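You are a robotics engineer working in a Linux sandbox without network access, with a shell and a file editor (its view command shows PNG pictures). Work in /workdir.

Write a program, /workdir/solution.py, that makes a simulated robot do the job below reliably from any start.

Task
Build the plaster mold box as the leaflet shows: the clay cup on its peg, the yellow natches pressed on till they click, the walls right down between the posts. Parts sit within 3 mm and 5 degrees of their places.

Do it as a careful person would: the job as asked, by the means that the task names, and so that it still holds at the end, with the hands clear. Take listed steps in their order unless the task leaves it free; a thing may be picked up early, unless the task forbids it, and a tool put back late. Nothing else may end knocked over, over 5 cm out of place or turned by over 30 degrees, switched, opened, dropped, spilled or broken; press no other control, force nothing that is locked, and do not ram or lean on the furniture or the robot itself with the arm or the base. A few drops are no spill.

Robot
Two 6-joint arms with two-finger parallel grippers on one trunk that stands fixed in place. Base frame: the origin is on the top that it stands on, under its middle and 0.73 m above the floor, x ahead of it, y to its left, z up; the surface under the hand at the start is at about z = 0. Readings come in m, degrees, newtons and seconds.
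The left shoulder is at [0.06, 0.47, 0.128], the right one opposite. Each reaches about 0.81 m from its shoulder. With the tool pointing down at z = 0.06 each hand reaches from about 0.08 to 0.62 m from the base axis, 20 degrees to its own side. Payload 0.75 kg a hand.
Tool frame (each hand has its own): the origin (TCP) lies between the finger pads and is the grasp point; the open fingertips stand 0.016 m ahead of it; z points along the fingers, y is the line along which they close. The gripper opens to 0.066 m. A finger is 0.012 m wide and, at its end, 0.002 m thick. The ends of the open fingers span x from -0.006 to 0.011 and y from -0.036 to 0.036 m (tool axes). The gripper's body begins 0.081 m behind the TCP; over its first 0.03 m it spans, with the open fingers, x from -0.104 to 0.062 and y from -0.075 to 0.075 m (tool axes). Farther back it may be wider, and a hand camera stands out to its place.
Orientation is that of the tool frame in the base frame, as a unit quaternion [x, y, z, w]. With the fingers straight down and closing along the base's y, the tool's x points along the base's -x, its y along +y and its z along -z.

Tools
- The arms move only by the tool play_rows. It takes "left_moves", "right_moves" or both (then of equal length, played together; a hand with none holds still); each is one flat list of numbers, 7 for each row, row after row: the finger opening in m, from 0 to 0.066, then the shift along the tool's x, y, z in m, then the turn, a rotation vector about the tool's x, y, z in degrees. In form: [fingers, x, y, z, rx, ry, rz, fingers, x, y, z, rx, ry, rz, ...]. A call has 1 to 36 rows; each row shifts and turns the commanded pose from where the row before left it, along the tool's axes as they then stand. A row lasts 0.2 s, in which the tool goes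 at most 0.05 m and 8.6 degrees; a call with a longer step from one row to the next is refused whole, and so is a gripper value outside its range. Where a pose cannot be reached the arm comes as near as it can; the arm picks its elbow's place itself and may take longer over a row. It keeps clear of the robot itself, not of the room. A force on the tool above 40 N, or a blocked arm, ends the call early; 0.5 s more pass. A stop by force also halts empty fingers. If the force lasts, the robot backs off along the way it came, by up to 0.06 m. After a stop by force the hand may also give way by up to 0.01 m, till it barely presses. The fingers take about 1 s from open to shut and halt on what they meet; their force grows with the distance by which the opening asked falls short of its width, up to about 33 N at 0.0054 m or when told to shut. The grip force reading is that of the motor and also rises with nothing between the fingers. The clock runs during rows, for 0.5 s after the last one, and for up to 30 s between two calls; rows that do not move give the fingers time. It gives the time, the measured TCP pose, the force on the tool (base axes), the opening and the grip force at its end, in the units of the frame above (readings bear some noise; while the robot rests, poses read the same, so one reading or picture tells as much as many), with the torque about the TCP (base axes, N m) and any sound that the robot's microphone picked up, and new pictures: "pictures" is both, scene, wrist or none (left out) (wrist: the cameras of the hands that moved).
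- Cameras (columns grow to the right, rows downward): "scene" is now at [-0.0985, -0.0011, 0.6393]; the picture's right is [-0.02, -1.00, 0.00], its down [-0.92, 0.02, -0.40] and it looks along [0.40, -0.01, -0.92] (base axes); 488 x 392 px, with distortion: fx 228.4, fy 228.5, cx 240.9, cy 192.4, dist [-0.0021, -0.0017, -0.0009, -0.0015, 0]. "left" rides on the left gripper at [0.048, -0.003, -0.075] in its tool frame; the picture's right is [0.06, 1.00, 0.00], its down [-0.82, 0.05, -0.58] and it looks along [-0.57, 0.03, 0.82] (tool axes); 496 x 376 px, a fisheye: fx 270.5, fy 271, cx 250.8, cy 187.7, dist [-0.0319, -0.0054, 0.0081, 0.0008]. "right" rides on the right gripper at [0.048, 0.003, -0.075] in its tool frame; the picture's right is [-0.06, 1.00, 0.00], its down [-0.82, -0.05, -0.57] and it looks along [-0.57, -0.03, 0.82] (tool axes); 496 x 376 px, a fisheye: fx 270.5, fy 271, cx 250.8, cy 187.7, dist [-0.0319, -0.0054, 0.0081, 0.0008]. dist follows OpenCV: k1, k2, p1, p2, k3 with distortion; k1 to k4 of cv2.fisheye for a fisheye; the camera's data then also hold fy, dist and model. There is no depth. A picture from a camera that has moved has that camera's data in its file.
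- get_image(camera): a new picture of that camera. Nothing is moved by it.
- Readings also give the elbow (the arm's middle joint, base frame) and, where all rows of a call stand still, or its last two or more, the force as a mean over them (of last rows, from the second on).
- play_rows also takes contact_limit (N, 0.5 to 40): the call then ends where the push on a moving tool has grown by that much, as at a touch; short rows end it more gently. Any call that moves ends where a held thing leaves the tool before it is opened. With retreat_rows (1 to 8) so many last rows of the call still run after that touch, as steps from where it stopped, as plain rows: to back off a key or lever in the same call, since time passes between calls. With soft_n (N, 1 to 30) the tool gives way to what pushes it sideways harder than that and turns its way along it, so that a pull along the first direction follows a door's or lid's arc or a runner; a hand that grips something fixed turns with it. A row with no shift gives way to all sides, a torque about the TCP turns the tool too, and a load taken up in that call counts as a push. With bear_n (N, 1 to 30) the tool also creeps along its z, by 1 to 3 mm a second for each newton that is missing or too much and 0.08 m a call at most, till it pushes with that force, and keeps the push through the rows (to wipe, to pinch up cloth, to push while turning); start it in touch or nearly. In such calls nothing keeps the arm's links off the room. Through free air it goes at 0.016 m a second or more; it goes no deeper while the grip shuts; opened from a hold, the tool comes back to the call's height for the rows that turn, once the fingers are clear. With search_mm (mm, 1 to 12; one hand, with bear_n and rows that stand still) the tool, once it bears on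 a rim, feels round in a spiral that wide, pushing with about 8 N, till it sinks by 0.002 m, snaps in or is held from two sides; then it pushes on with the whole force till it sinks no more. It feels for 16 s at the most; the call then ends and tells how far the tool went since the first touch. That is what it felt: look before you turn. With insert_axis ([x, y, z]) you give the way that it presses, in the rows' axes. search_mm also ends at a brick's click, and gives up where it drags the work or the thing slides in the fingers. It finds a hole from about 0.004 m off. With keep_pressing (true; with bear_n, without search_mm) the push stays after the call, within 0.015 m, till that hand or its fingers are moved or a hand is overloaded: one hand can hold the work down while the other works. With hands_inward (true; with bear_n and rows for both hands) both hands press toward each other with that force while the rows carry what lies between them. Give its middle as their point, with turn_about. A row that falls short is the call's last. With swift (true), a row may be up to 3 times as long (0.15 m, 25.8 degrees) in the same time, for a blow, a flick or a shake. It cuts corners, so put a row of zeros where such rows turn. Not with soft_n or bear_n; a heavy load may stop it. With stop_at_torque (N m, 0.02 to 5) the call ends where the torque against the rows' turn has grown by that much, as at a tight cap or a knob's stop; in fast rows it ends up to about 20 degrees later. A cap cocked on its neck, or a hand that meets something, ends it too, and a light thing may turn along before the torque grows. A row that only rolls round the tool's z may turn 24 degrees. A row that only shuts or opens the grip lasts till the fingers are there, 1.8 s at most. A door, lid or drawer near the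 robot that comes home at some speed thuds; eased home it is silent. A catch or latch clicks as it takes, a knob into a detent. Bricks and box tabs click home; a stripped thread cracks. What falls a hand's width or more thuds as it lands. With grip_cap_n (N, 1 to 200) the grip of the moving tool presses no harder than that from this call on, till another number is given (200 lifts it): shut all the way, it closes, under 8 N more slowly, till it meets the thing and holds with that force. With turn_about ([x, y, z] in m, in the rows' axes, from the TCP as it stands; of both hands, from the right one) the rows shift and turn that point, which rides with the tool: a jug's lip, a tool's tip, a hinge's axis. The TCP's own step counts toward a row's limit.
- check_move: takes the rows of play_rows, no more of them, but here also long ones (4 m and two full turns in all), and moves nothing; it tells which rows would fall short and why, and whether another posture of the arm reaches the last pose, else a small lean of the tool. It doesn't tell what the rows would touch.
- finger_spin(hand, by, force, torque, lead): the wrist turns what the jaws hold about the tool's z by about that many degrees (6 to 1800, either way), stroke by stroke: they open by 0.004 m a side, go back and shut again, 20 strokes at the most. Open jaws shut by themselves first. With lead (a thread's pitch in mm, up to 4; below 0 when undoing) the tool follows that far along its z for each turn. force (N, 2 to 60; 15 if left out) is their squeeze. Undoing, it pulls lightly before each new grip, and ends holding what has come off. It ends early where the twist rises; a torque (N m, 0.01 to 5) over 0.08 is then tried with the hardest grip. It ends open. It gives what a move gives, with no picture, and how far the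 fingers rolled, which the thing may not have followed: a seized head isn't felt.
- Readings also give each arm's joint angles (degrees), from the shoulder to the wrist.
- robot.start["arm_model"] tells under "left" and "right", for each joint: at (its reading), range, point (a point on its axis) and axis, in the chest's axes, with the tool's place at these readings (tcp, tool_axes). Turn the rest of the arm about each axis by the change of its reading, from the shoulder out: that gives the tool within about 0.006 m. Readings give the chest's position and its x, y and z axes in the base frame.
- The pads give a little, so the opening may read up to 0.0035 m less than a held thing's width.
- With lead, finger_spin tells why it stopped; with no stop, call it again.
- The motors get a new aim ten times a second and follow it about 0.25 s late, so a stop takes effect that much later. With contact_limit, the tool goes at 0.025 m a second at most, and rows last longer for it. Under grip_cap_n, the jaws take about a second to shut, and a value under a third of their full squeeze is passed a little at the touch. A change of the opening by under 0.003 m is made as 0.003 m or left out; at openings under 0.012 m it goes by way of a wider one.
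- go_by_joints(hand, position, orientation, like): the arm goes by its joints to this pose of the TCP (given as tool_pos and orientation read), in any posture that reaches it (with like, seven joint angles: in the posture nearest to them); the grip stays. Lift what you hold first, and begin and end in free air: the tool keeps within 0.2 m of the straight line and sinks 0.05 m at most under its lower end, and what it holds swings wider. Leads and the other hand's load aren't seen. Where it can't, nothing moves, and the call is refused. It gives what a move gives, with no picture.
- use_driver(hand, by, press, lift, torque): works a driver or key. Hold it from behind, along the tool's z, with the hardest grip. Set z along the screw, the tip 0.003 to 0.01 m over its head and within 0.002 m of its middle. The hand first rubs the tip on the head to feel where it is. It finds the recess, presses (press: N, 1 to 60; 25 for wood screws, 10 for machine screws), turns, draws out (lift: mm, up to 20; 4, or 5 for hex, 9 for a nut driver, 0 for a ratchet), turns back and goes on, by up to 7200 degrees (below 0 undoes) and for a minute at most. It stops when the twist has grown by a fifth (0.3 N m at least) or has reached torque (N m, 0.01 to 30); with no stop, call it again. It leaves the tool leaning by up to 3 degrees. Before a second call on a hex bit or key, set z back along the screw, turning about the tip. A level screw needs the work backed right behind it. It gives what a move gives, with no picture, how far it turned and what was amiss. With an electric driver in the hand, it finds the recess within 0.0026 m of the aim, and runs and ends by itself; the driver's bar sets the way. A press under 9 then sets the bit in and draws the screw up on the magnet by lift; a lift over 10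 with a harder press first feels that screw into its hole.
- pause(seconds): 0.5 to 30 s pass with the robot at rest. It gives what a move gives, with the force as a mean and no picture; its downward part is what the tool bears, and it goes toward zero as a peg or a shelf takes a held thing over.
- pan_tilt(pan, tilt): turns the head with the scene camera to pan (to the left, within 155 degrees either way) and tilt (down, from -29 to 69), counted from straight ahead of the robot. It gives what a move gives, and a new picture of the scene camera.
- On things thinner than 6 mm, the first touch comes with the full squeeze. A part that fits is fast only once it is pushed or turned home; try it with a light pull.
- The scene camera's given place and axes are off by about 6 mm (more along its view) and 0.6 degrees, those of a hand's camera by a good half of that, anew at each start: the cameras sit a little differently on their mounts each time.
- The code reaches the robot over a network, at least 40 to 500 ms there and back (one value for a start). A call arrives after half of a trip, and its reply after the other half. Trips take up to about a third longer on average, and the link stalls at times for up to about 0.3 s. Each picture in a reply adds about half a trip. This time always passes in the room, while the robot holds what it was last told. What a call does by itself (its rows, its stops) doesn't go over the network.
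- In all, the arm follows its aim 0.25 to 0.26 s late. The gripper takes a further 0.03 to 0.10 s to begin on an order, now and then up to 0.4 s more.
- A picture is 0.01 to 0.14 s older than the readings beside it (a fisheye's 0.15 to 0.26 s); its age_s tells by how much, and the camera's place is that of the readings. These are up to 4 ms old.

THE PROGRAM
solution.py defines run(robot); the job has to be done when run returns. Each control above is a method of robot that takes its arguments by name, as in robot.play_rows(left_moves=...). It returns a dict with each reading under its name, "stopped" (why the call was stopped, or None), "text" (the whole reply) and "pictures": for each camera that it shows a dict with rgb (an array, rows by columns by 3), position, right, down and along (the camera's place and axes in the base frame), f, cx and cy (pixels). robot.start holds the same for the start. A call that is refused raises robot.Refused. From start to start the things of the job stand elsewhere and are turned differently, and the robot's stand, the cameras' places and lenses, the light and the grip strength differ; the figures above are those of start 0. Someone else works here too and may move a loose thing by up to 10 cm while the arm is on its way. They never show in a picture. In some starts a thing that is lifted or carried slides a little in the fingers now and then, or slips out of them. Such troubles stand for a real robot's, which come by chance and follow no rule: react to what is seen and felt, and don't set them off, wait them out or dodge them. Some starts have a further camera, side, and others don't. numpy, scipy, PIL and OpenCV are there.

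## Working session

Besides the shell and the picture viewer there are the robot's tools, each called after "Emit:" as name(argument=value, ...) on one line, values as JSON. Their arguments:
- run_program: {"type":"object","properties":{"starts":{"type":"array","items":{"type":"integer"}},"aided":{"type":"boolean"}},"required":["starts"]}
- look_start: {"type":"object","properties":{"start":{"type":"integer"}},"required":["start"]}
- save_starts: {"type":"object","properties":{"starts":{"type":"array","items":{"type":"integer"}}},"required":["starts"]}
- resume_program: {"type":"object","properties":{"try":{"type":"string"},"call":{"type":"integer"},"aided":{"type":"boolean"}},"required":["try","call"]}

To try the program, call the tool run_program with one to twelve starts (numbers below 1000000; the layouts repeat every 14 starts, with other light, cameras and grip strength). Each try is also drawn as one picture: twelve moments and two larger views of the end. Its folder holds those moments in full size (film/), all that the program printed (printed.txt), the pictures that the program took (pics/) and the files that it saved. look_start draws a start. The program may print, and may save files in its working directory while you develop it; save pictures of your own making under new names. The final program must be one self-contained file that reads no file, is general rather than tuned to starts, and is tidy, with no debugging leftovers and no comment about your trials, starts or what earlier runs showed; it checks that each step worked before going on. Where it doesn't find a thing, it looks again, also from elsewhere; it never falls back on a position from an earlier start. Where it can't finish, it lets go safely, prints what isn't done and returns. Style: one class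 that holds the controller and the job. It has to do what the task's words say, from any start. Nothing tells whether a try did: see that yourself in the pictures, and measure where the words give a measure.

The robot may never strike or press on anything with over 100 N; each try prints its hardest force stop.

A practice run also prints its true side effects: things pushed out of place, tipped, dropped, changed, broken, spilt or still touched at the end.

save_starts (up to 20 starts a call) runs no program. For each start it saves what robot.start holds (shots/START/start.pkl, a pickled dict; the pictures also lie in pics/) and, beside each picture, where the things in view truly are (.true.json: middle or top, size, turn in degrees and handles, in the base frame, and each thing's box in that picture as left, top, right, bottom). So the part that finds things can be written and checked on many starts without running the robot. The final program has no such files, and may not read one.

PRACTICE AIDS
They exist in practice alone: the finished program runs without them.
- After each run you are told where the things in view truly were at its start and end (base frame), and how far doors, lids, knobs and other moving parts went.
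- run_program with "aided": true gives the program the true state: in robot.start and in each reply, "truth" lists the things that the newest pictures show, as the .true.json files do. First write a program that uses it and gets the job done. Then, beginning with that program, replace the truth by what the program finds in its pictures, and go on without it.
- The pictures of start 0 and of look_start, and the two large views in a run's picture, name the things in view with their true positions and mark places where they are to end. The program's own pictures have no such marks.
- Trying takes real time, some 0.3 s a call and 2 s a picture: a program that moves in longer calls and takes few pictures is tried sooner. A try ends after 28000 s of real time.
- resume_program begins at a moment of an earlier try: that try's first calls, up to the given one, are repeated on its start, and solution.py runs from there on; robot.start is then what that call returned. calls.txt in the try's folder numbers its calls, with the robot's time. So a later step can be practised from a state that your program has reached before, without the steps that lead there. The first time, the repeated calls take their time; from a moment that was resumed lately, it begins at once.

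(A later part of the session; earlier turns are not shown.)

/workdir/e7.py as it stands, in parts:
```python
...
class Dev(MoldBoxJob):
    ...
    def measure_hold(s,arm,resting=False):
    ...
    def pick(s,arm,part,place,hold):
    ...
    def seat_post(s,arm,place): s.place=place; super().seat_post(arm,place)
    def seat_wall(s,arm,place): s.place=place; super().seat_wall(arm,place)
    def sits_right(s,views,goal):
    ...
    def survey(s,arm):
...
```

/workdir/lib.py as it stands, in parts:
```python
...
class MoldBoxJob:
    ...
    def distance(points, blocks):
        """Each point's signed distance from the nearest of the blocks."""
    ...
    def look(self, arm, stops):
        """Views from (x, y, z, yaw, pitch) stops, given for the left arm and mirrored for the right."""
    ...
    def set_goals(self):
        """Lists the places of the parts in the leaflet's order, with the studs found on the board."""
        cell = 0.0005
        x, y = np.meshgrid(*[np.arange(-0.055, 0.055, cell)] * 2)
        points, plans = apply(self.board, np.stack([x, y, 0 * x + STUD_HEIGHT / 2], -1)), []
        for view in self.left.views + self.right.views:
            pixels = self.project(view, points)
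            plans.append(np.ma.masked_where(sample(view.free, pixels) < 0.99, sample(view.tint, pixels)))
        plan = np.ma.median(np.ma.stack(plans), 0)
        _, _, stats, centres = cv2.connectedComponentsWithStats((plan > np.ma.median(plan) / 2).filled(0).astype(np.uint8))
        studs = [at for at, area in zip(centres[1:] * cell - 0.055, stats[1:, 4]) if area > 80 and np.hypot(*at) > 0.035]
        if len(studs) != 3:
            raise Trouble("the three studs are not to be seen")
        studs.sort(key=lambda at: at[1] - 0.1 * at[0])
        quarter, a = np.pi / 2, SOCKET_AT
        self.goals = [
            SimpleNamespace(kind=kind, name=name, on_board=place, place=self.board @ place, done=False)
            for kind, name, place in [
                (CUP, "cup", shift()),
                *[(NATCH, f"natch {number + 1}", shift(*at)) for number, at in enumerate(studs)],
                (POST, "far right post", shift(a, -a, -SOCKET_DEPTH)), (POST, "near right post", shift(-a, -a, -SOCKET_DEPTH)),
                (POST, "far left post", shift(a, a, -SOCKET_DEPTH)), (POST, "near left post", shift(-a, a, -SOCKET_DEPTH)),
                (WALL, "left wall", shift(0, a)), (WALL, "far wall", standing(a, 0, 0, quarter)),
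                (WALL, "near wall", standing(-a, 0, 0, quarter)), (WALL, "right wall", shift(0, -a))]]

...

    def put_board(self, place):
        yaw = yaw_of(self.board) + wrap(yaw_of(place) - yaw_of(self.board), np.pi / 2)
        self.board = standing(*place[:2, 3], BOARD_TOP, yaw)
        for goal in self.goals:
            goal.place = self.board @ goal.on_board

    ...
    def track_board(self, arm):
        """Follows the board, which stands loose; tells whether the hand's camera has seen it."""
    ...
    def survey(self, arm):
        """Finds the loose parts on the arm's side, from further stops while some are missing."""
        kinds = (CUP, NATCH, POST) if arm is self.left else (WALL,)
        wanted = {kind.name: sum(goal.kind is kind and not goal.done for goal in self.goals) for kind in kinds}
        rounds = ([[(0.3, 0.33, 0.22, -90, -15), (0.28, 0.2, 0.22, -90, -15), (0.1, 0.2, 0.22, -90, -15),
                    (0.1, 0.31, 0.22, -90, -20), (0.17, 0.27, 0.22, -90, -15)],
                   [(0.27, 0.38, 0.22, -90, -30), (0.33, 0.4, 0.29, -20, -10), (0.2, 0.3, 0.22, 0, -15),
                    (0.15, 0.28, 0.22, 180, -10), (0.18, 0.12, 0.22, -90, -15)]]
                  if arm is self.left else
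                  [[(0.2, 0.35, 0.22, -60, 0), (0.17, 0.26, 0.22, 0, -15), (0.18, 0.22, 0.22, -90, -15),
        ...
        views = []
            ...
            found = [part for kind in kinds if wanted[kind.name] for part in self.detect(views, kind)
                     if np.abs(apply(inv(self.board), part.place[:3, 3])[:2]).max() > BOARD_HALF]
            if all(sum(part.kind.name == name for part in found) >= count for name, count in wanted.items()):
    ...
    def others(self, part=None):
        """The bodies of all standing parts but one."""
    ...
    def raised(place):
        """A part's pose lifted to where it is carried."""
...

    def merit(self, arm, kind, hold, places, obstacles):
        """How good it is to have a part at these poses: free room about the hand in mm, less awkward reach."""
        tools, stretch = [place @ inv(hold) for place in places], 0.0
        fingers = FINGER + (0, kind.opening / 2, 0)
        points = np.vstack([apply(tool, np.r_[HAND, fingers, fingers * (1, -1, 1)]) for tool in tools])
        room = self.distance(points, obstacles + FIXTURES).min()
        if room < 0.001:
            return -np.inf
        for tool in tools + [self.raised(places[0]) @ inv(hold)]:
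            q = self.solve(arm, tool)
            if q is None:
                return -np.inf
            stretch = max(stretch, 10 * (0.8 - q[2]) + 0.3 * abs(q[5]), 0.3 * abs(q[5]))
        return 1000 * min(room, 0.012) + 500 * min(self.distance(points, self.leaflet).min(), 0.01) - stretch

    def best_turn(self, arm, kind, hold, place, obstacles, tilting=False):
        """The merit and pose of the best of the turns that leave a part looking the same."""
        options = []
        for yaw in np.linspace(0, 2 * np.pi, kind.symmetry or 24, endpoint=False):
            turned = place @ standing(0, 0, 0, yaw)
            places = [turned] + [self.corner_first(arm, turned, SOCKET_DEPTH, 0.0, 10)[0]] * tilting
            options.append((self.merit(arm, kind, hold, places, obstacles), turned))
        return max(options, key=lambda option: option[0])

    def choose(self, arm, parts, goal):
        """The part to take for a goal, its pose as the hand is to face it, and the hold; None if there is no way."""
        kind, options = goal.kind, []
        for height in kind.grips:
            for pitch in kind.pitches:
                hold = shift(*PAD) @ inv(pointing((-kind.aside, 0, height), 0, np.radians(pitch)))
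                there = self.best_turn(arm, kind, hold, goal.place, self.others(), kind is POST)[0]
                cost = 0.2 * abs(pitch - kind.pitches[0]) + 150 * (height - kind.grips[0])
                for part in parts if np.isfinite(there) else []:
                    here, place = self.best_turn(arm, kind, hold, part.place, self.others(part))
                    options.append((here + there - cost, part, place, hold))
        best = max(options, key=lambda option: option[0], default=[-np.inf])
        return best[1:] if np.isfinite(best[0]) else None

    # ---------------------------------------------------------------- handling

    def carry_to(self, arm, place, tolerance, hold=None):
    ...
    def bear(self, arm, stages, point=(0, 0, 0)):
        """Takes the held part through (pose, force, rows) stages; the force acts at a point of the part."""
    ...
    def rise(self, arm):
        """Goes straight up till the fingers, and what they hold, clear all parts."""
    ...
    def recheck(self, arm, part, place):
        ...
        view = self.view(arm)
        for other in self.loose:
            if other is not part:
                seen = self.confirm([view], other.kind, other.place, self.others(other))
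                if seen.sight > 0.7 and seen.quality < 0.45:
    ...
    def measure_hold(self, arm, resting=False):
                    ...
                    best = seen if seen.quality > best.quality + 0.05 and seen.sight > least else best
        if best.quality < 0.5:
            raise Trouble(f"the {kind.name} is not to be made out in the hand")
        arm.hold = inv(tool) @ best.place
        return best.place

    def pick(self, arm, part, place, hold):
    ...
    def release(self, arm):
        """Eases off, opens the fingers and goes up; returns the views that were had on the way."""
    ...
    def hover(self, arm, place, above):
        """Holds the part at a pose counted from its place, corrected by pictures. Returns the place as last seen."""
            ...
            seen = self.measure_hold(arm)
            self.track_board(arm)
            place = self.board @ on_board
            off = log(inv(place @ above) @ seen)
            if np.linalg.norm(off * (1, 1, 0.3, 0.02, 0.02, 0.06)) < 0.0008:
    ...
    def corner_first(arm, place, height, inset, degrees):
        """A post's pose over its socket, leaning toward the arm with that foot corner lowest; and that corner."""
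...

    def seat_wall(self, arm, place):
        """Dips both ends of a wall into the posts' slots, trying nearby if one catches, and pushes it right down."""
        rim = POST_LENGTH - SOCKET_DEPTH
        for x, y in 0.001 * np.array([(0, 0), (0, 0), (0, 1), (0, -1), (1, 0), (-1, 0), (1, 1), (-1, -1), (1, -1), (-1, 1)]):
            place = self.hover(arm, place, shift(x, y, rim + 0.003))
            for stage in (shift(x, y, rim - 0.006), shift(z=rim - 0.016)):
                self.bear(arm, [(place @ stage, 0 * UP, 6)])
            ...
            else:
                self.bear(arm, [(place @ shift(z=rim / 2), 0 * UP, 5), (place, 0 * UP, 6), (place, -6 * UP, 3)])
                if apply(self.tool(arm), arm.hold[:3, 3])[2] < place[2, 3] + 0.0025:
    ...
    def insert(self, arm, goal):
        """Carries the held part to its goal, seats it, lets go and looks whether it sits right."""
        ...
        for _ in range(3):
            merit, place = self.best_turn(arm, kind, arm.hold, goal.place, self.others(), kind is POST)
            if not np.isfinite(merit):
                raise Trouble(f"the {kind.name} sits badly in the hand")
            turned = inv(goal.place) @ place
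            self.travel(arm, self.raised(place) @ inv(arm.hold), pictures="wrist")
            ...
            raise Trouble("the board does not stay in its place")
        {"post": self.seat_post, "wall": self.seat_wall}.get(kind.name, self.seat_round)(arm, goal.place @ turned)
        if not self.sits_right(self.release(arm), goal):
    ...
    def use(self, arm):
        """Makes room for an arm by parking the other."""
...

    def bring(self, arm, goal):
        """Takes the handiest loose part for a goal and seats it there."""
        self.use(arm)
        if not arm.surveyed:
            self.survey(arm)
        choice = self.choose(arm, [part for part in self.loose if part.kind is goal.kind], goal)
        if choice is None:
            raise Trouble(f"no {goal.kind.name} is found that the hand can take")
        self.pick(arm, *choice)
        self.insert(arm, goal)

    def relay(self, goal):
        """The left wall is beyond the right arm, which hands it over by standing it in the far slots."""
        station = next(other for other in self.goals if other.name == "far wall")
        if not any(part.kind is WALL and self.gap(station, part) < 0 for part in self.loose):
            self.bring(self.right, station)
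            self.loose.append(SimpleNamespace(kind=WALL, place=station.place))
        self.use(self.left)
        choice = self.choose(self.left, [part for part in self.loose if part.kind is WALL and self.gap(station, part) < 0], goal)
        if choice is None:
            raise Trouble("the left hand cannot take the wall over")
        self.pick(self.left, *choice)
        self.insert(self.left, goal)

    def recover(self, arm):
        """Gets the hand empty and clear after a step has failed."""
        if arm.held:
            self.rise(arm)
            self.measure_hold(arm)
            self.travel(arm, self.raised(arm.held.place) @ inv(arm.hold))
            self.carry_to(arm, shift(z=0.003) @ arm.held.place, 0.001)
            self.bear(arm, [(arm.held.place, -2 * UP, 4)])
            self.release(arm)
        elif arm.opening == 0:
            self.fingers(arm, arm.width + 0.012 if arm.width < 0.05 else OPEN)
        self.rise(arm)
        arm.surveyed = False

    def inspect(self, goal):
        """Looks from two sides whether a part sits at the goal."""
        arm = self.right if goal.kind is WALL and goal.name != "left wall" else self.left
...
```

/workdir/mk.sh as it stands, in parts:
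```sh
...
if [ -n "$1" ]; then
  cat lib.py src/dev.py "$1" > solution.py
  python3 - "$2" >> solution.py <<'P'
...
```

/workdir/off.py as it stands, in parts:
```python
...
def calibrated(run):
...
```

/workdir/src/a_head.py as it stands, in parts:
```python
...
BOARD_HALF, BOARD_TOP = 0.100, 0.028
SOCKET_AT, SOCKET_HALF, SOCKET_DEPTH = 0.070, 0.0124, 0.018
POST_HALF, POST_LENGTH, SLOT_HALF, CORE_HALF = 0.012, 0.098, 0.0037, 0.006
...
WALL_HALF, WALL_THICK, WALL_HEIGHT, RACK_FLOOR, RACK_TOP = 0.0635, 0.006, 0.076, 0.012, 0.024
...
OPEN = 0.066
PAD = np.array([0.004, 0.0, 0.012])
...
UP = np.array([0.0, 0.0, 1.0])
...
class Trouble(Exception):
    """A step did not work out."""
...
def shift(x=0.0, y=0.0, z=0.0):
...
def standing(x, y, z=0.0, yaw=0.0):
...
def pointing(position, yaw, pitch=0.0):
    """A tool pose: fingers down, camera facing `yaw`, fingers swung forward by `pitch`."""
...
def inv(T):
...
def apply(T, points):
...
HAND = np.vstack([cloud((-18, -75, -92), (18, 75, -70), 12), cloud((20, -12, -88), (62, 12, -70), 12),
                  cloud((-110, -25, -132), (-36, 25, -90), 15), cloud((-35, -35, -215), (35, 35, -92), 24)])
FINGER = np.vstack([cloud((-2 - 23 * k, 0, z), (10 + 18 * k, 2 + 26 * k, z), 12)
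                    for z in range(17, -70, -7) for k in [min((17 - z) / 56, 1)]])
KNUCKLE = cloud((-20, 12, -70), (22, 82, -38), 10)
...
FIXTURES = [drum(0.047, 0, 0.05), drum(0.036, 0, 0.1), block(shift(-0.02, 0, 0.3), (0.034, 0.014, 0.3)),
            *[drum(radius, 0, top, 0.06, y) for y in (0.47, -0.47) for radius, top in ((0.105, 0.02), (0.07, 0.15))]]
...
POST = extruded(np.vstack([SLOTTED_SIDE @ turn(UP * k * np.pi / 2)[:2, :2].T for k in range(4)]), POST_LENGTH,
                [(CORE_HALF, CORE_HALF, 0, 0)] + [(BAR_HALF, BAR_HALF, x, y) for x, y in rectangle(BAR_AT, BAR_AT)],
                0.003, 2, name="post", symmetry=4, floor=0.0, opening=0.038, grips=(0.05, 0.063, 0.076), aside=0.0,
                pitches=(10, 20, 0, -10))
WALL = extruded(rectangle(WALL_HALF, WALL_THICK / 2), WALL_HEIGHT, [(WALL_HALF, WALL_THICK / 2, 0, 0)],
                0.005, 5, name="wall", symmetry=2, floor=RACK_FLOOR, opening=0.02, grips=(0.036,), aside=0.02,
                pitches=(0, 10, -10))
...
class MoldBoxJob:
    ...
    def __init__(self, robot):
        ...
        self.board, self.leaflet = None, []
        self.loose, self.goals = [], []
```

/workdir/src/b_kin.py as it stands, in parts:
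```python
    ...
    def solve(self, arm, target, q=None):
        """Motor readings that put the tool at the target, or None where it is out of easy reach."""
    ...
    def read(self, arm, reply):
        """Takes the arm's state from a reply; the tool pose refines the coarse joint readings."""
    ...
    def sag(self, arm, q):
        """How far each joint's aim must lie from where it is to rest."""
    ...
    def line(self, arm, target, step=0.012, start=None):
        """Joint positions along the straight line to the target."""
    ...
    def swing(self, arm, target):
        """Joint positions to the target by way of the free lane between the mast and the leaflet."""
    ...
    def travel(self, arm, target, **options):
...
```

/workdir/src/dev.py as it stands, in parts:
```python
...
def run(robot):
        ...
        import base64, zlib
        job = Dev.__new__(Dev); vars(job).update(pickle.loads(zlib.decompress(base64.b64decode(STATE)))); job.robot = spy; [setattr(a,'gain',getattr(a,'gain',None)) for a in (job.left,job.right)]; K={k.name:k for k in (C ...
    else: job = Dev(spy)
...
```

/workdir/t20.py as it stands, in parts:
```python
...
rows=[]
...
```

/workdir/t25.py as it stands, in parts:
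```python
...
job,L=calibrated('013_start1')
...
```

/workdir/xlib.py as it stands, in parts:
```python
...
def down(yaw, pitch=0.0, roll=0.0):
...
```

```bash
cd /workdir
cat > ed.py <<'E'
def sub(p,a,b,c=1):
    p=p if '.' in p else __import__('glob').glob(f'src/{p}_*.py')[0]
    s=open(p).read(); assert a in s,(p,a); open(p,'w').write(s.replace(a,b) if c==0 else s.replace(a,b,c))
def between(p,a,b,new):
    p=p if '.' in p else __import__('glob').glob(f'src/{p}_*.py')[0]
    s=open(p).read(); i=s.index(a); j=s.index(b,i) if b else len(s); open(p,'w').write(s[:i]+new+s[j:])
E
python3 - <<'E'
from ed import *
between('e','    def merit(',None,'''    def merit(self, arm, kind, hold, places, obstacles):
        """How good it is to have a part at these poses: free room about the hand in mm, less awkward reach."""
        tools, stretch = [place @ inv(hold) for place in places], 0.0
        fingers = FINGER + (0, kind.opening / 2, 0)
        points = np.vstack([apply(tool, np.r_[HAND, fingers, fingers * (1, -1, 1)]) for tool in tools])
        room, body, leaflet = (self.distance(points, blocks).min() for blocks in (obstacles, FIXTURES, self.leaflet))
        if min(room, body) < 0.001:
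            return -np.inf
        for tool in tools + [self.raised(places[0]) @ inv(hold)]:
            q = self.solve(arm, tool)
            if q is None:
                return -np.inf
            stretch = max(stretch, 10 * (0.8 - q[2]) + 0.3 * abs(q[5]), 0.3 * abs(q[5]))
        return 1000 * min(room, body, 0.012) + 300 * min(body, 0.025) + 500 * min(leaflet, 0.01) - stretch

    def turns(self, arm, kind, hold, place, obstacles, tilting=False):
        """The (merit, pose) of each workable turn that leaves a part looking the same, best first."""
        options = []
        for yaw in np.linspace(0, 2 * np.pi, kind.symmetry or 24, endpoint=False):
            turned = place @ standing(0, 0, 0, yaw)
            places = [turned] + [self.corner_first(arm, turned, SOCKET_DEPTH, 0.0, 10)[0]] * tilting
            options.append((self.merit(arm, kind, hold, places, obstacles), turned))
        return sorted((option for option in options if np.isfinite(option[0])), key=lambda option: -option[0])

    def passable(self, arm, place, hold):
        """Whether the robot lets the hand swing over to a part's place and go down there."""
        try:
            path = self.swing(arm, self.raised(place) @ inv(hold))
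            path = path[::-3][::-1] + self.line(arm, shift(z=-0.002) @ place @ inv(hold), 0.02, path[-1])
        except Trouble:
            return False
        return "short by" not in self.robot.check_move(**self.rows(arm, [q + self.sag(arm, q) for q in path[-36:]]))["text"]

    def best_turn(self, arm, place, tilting=False):
        """The best way round in which the held part can be brought to a place."""
        for _, turned in self.turns(arm, arm.held.kind, arm.hold, place, self.others(), tilting):
            if self.passable(arm, turned, arm.hold):
                return turned
        raise Trouble(f"the {arm.held.kind.name} sits badly in the hand")

    def choose(self, arm, parts, goal):
        """The part to take for a goal, its pose as the hand is to face it, and the hold."""
        kind, options = goal.kind, []
        for height in kind.grips:
            for pitch in kind.pitches:
                hold = shift(*PAD) @ inv(pointing((-kind.aside, 0, height), 0, np.radians(pitch)))
                cost = 0.2 * abs(pitch - kind.pitches[0]) + 150 * (height - kind.grips[0])
                for there, _ in self.turns(arm, kind, hold, goal.place, self.others(), kind is POST)[:1]:
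                    options += [(here + there - cost, part, place, hold) for part in parts
                                for here, place in self.turns(arm, kind, hold, part.place, self.others(part))]
        for _, part, place, hold in sorted(options, key=lambda option: -option[0])[:80]:
            if self.passable(arm, place, hold):
                return part, place, hold
        raise Trouble(f"no {kind.name} is found that the {arm.name} hand can take")
''')
sub('f','''            merit, place = self.best_turn(arm, kind, arm.hold, goal.place, self.others(), kind is POST)
            if not np.isfinite(merit):
                raise Trouble(f"the {kind.name} sits badly in the hand")
''','''            place = self.best_turn(arm, goal.place, kind is POST)
''')
sub('f','''        for other in self.loose:
            if other is not part:
''','''        for other in self.loose:
            if other is not part and not self.retrying:
''')
sub('a','''        self.loose, self.goals = [], []
''','''        self.loose, self.goals, self.retrying = [], [], False
''')
sub('f','''        if best.quality < 0.5:
            raise Trouble(f"the {kind.name} is not to be made out in the hand")
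        arm.hold = inv(tool) @ best.place
        return best.place
''','''        if best.quality > 0.5:
            arm.hold = inv(tool) @ best.place
        elif not resting:
            raise Trouble(f"the {kind.name} is not to be made out in the hand")
        return tool @ arm.hold
''')
sub('f','''            self.track_board(arm)
            place = self.board @ on_board
''','''            if self.over_board(place):
                self.track_board(arm)
            place = self.board @ on_board
''')
sub('e','''                     if np.abs(apply(inv(self.board), part.place[:3, 3])[:2]).max() > BOARD_HALF]''','''                     if not self.over_board(part.place)]''')
sub('e','''    def put_board(''','''    def over_board(self, place):
        return np.abs(apply(inv(self.board), place[:3, 3])[:2]).max() < BOARD_HALF

    def put_board(''')
between('f','    def seat_wall(','            place = self.hover(arm, place, shift(x, y, rim','''    def seat_wall(self, arm, place):
        """Dips a wall into the posts' slots or the rack, trying nearby if it catches, and pushes it right down."""
        rim = POST_LENGTH - SOCKET_DEPTH if self.over_board(place) else RACK_TOP - RACK_FLOOR
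        for x, y in 0.001 * np.array([(0, 0), (0, 0), (0, 1), (0, -1), (1, 0), (-1, 0), (1, 1), (-1, -1)]):
''')
sub('f','for stage in (shift(x, y, rim - 0.006), shift(z=rim - 0.016)):','for stage in (shift(x, y, rim - 0.006), shift(z=max(rim - 0.016, 0.002))):')
sub('f','[(place @ shift(z=rim / 2), 0 * UP, 5), (place, 0 * UP, 6), (place, -6 * UP, 3)]','[(place, 0 * UP, 11), (place, -6 * UP, 3)]')
between('f','    def bring(',None,'''    def bring(self, arm, goal):
        """Takes the handiest loose part for a goal and seats it there."""
        self.use(arm)
        if not arm.surveyed:
            self.survey(arm)
        self.pick(arm, *self.choose(arm, [part for part in self.loose if part.kind is goal.kind], goal))
        self.insert(arm, goal)

    def relay(self, goal):
        """The left wall is beyond the right arm, which hands it over by standing it in the far slots."""
        station = next(other for other in self.goals if other.name == "far wall")
        if not (station.touched and self.inspect(station)):
            self.bring(self.right, station)
        wall = SimpleNamespace(kind=WALL, place=station.place)
        self.use(self.left)
        self.pick(self.left, *self.choose(self.left, [wall], goal))
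        self.insert(self.left, goal)
        station.touched = False

    def put_back(self, arm):
        """Stands the held part where it was taken from."""
        self.rise(arm)
        self.measure_hold(arm)
        place = self.best_turn(arm, arm.held.place)
        self.travel(arm, self.raised(place) @ inv(arm.hold))
        if arm.held.kind is WALL:
            self.seat_wall(arm, place)
        else:
            self.hover(arm, place, shift(z=0.004))
            self.bear(arm, [(place, -2 * UP, 4)])
        self.release(arm)

    def recover(self, arm):
        """Gets the hand empty and clear after a step has failed."""
        if arm.held:
            self.put_back(arm)
        elif arm.opening == 0:
            self.fingers(arm, arm.width + 0.012 if arm.width < 0.05 else OPEN)
        self.rise(arm)
        arm.surveyed = False

    def inspect(self, goal):
        """Looks from two sides whether a part sits at the goal."""
        arm = self.right if goal.kind is WALL and goal.name != "left wall" else self.left
        self.use(arm)
        self.fingers(arm, OPEN)
        x, y = goal.place[0, 3], arm.side * goal.place[1, 3]
        views = self.look(arm, [(x - 0.02, y + 0.04, 0.2, -75, 0), (x + 0.01, y + 0.07, 0.2, -105, 5)])
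        self.track_board(arm)
        return self.sits_right(views, goal)

    def mount(self, goal):
        for attempt in range(6):
            self.retrying = attempt > 0
            try:
                if goal.touched and self.inspect(goal):
                    pass
                elif goal.name == "left wall":
                    self.relay(goal)
                else:
                    self.bring(self.right if goal.kind is WALL else self.left, goal)
                goal.done = True
                return
            except Trouble:
                for arm in (self.left, self.right):
                    self.recover(arm)
        raise Trouble(f"the {goal.name} could not be put in place")
''')
sub('e','place=self.board @ place, done=False)','place=self.board @ place, touched=False, done=False)')
sub('f','''        {"post": self.seat_post,''','''        goal.touched = True
        {"post": self.seat_post,''')
sub('src/dev.py',"job.robot = spy;","job.robot = spy; [setattr(g,'touched',getattr(g,'touched',False)) for g in job.goals];")
E
./mk.sh e7.py; cat t25.py | head -40; rm /tmp/cal_013_*; (python3 t20.py 1 & python3 t20.py 7; wait); cat t14.py | head -30
```

```text
from off import *
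import json,glob,time
NAMES={'clay cup model':CUP,'yellow natch':NATCH,'corner post':POST,'cottle wall':WALL}
job,L=calibrated('013_start1')
job.set_goals(); base=[(g,inv(job.board)@g.aim) for g in job.goals]
for arm in (job.left,job.right): arm.calibration=arm.calibration*0
def layout(st):
    T={}
    for n,k,o in load(f'013_start{st}' if st else '011_start0')[:(99 if st else 29)]:
        for t in o.get('truth',[]): T[(t['name'],tuple(t.get('centre',t.get('top',()))))]=t
    return list(T.values())
for st in map(int,sys.argv[1:]):
    T=layout(st); b=[t for t in T if t['name']=='mold board'][0]
    job.board=standing(*b['centre'][:2],BOARD_TOP)
    for g,P in base: g.aim=g.place=job.board@P; g.done=False
    job.loose=[SimpleNamespace(kind=NAMES[t['name']],place=standing(*t['centre'][:2],NAMES[t['name']].floor,np.radians(t['yaw']))) for t in T if t['name'] in NAMES and t['name']!='cottle wall']
    job.allow_for_leaflet()
    job.loose+=[SimpleNamespace(kind=WALL,place=standing(*t['centre'][:2],RACK_FLOOR,np.radians(t['yaw']))) for t in T if t['name']=='cottle wall']
    out=[]; t0=time.process_time()
    for g in job.goals:
        arm=job.right if g.kind is WALL else job.left
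        parts=[p for p in job.loose if p.kind is g.kind]
        if g.name=='left wall':
            far=job.goals[9]; c=job.choose(arm,parts,far); job.loose=[p for p in job.loose if p is not c[0]]; arm=job.left; parts=[far]
        c=job.choose(arm,parts,g)
        if c is None: out.append(f'{g.kind.name} NONE({len(parts)})'); g.done=True; continue
        part,place,hold=c
        m1=job.merit(arm,g.kind,hold,[place],job.others(part)); m2=job.best_turn(arm,g.kind,hold,g.aim,job.others(),g.kind is POST)[0]
        G=inv(hold); out.append(f'{g.kind.name[0]} p{np.degrees(np.arcsin(G[0,2])):.0f} h{apply(G,PAD)[2]*1e3:.0f} {m1:.0f}/{m2:.0f}')
        job.loose=[p for p in job.loose if p is not part]; g.done=True
    print(st,round(time.process_time()-t0),' | '.join(out),flush=True)
import pickle,numpy as np
np.set_printoptions(precision=2,suppress=True,linewidth=200)
R=pickle.load(open('/tmp/det_1.pkl','rb'))+pickle.load(open('/tmp/det_7.pkl','rb'))
for k in ('cup','natch','post','wall'):
    r=[x for x in R if x[2]==k and x[4]>0.7]; ok=np.array([np.hypot(x[5],x[6])<4 and abs(x[7])<4 for x in r]); A=np.array([x[3:8] for x in r])
    g={}
    for x,o in zip(r,ok):
        if o: g[(x[0],x[9])]=max(g.get((x[0],x[9]),0),x[3])
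    print(k,len(r),ok.sum(),'time',np.mean([x[-1] for x in r]).round(2),'things',len(g),'best q',np.sort(list(g.values()))[:8],np.median(list(g.values())))
    print('  sight',np.percentile(A[ok,1],[0,5,50]),'err mean',A[ok,2:].mean(0),'sd',A[ok,2:].std(0))
    print('  bad top',[(x[0],round(float(x[3]),2),round(float(x[4]),2),round(np.hypot(x[5],x[6]))) for x in sorted([x for x,o in zip(r,ok) if not o],key=lambda x:-x[3])[:10]])
```

```bash
cd /workdir && python3 t14.py; python3 - <<'E'
from off import *
job,L=calibrated('017_start20'); print(job.board[:3,3],len(job.left.views),len(job.right.views)); job.set_goals()
E
```

```text
cup 41 41 time 0.09 things 12 best q [0.8  0.99 1.   1.   1.   1.   1.   1.  ] 1.0
  sight [1.58 1.58 2.97] err mean [-0.1  -0.34  0.  ] sd [0.39 0.45 0.  ]
  bad top []
natch 148 148 time 0.37 things 36 best q [0.77 0.84 0.86 0.89 0.9  0.92 0.92 0.94] 1.0
  sight [2.   3.   4.33] err mean [-0.47 -0.1   0.  ] sd [0.48 0.36 0.  ]
  bad top []
post 354 156 time 2.15 things 48 best q [0.83 0.87 0.88 0.9  0.91 0.92 0.93 0.94] 0.987361673414305
  sight [1.54 2.73 3.58] err mean [ 0.33 -0.01 -0.15] sd [0.55 0.34 0.68]
  bad top [(12, 0.65, 3.23, 16), (12, 0.61, 1.83, 15), (11, 0.6, 3.44, 7), (12, 0.59, 3.75, 15), (9, 0.59, 3.12, 16), (9, 0.59, 3.27, 16), (9, 0.58, 3.19, 8), (4, 0.57, 3.54, 16), (1, 0.57, 4.0, 16), (12, 0.56, 3.5, 16)]
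wall 49 48 time 0.64 things 48 best q [0.82 0.87 0.89 0.89 0.9  0.91 0.92 0.92] 0.9703261482107636
  sight [1.82 2.4  3.53] err mean [-0.42  0.33 -0.08] sd [0.55 0.44 0.21]
  bad top [(9, 0.49, 2.15, 39)]Traceback (most recent call last):
  File "<stdin>", line 2, in <module>
  File "/workdir/off.py", line 42, in calibrated
    job.study_board(arm); job.park(arm)
    ~~~~~~~~~~~~~~~^^^^^
  File "/workdir/lib.py", line 663, in study_board
    self.fingers(arm, 0.025, pictures="wrist")
    ~~~~~~~~~~~~^^^^^^^^^^^^^^^^^^^^^^^^^^^^^^
  File "/workdir/lib.py", line 441, in fingers
    self.play(arm, [arm.aim] * 3, **options)
    ~~~~~~~~~^^^^^^^^^^^^^^^^^^^^^^^^^^^^^^^
  File "/workdir/lib.py", line 337, in play
    reply = self.robot.play_rows(**self.rows(arm, steps[first:first + 36]), **options,
                                 pictures=pictures if first + 36 >= len(steps) else "none")
  File "/workdir/off.py", line 10, in call
    s.k+=1; n,k,o=s.log[s.k]
                  ~~~~~^^^^^
IndexError: list index out of range
```

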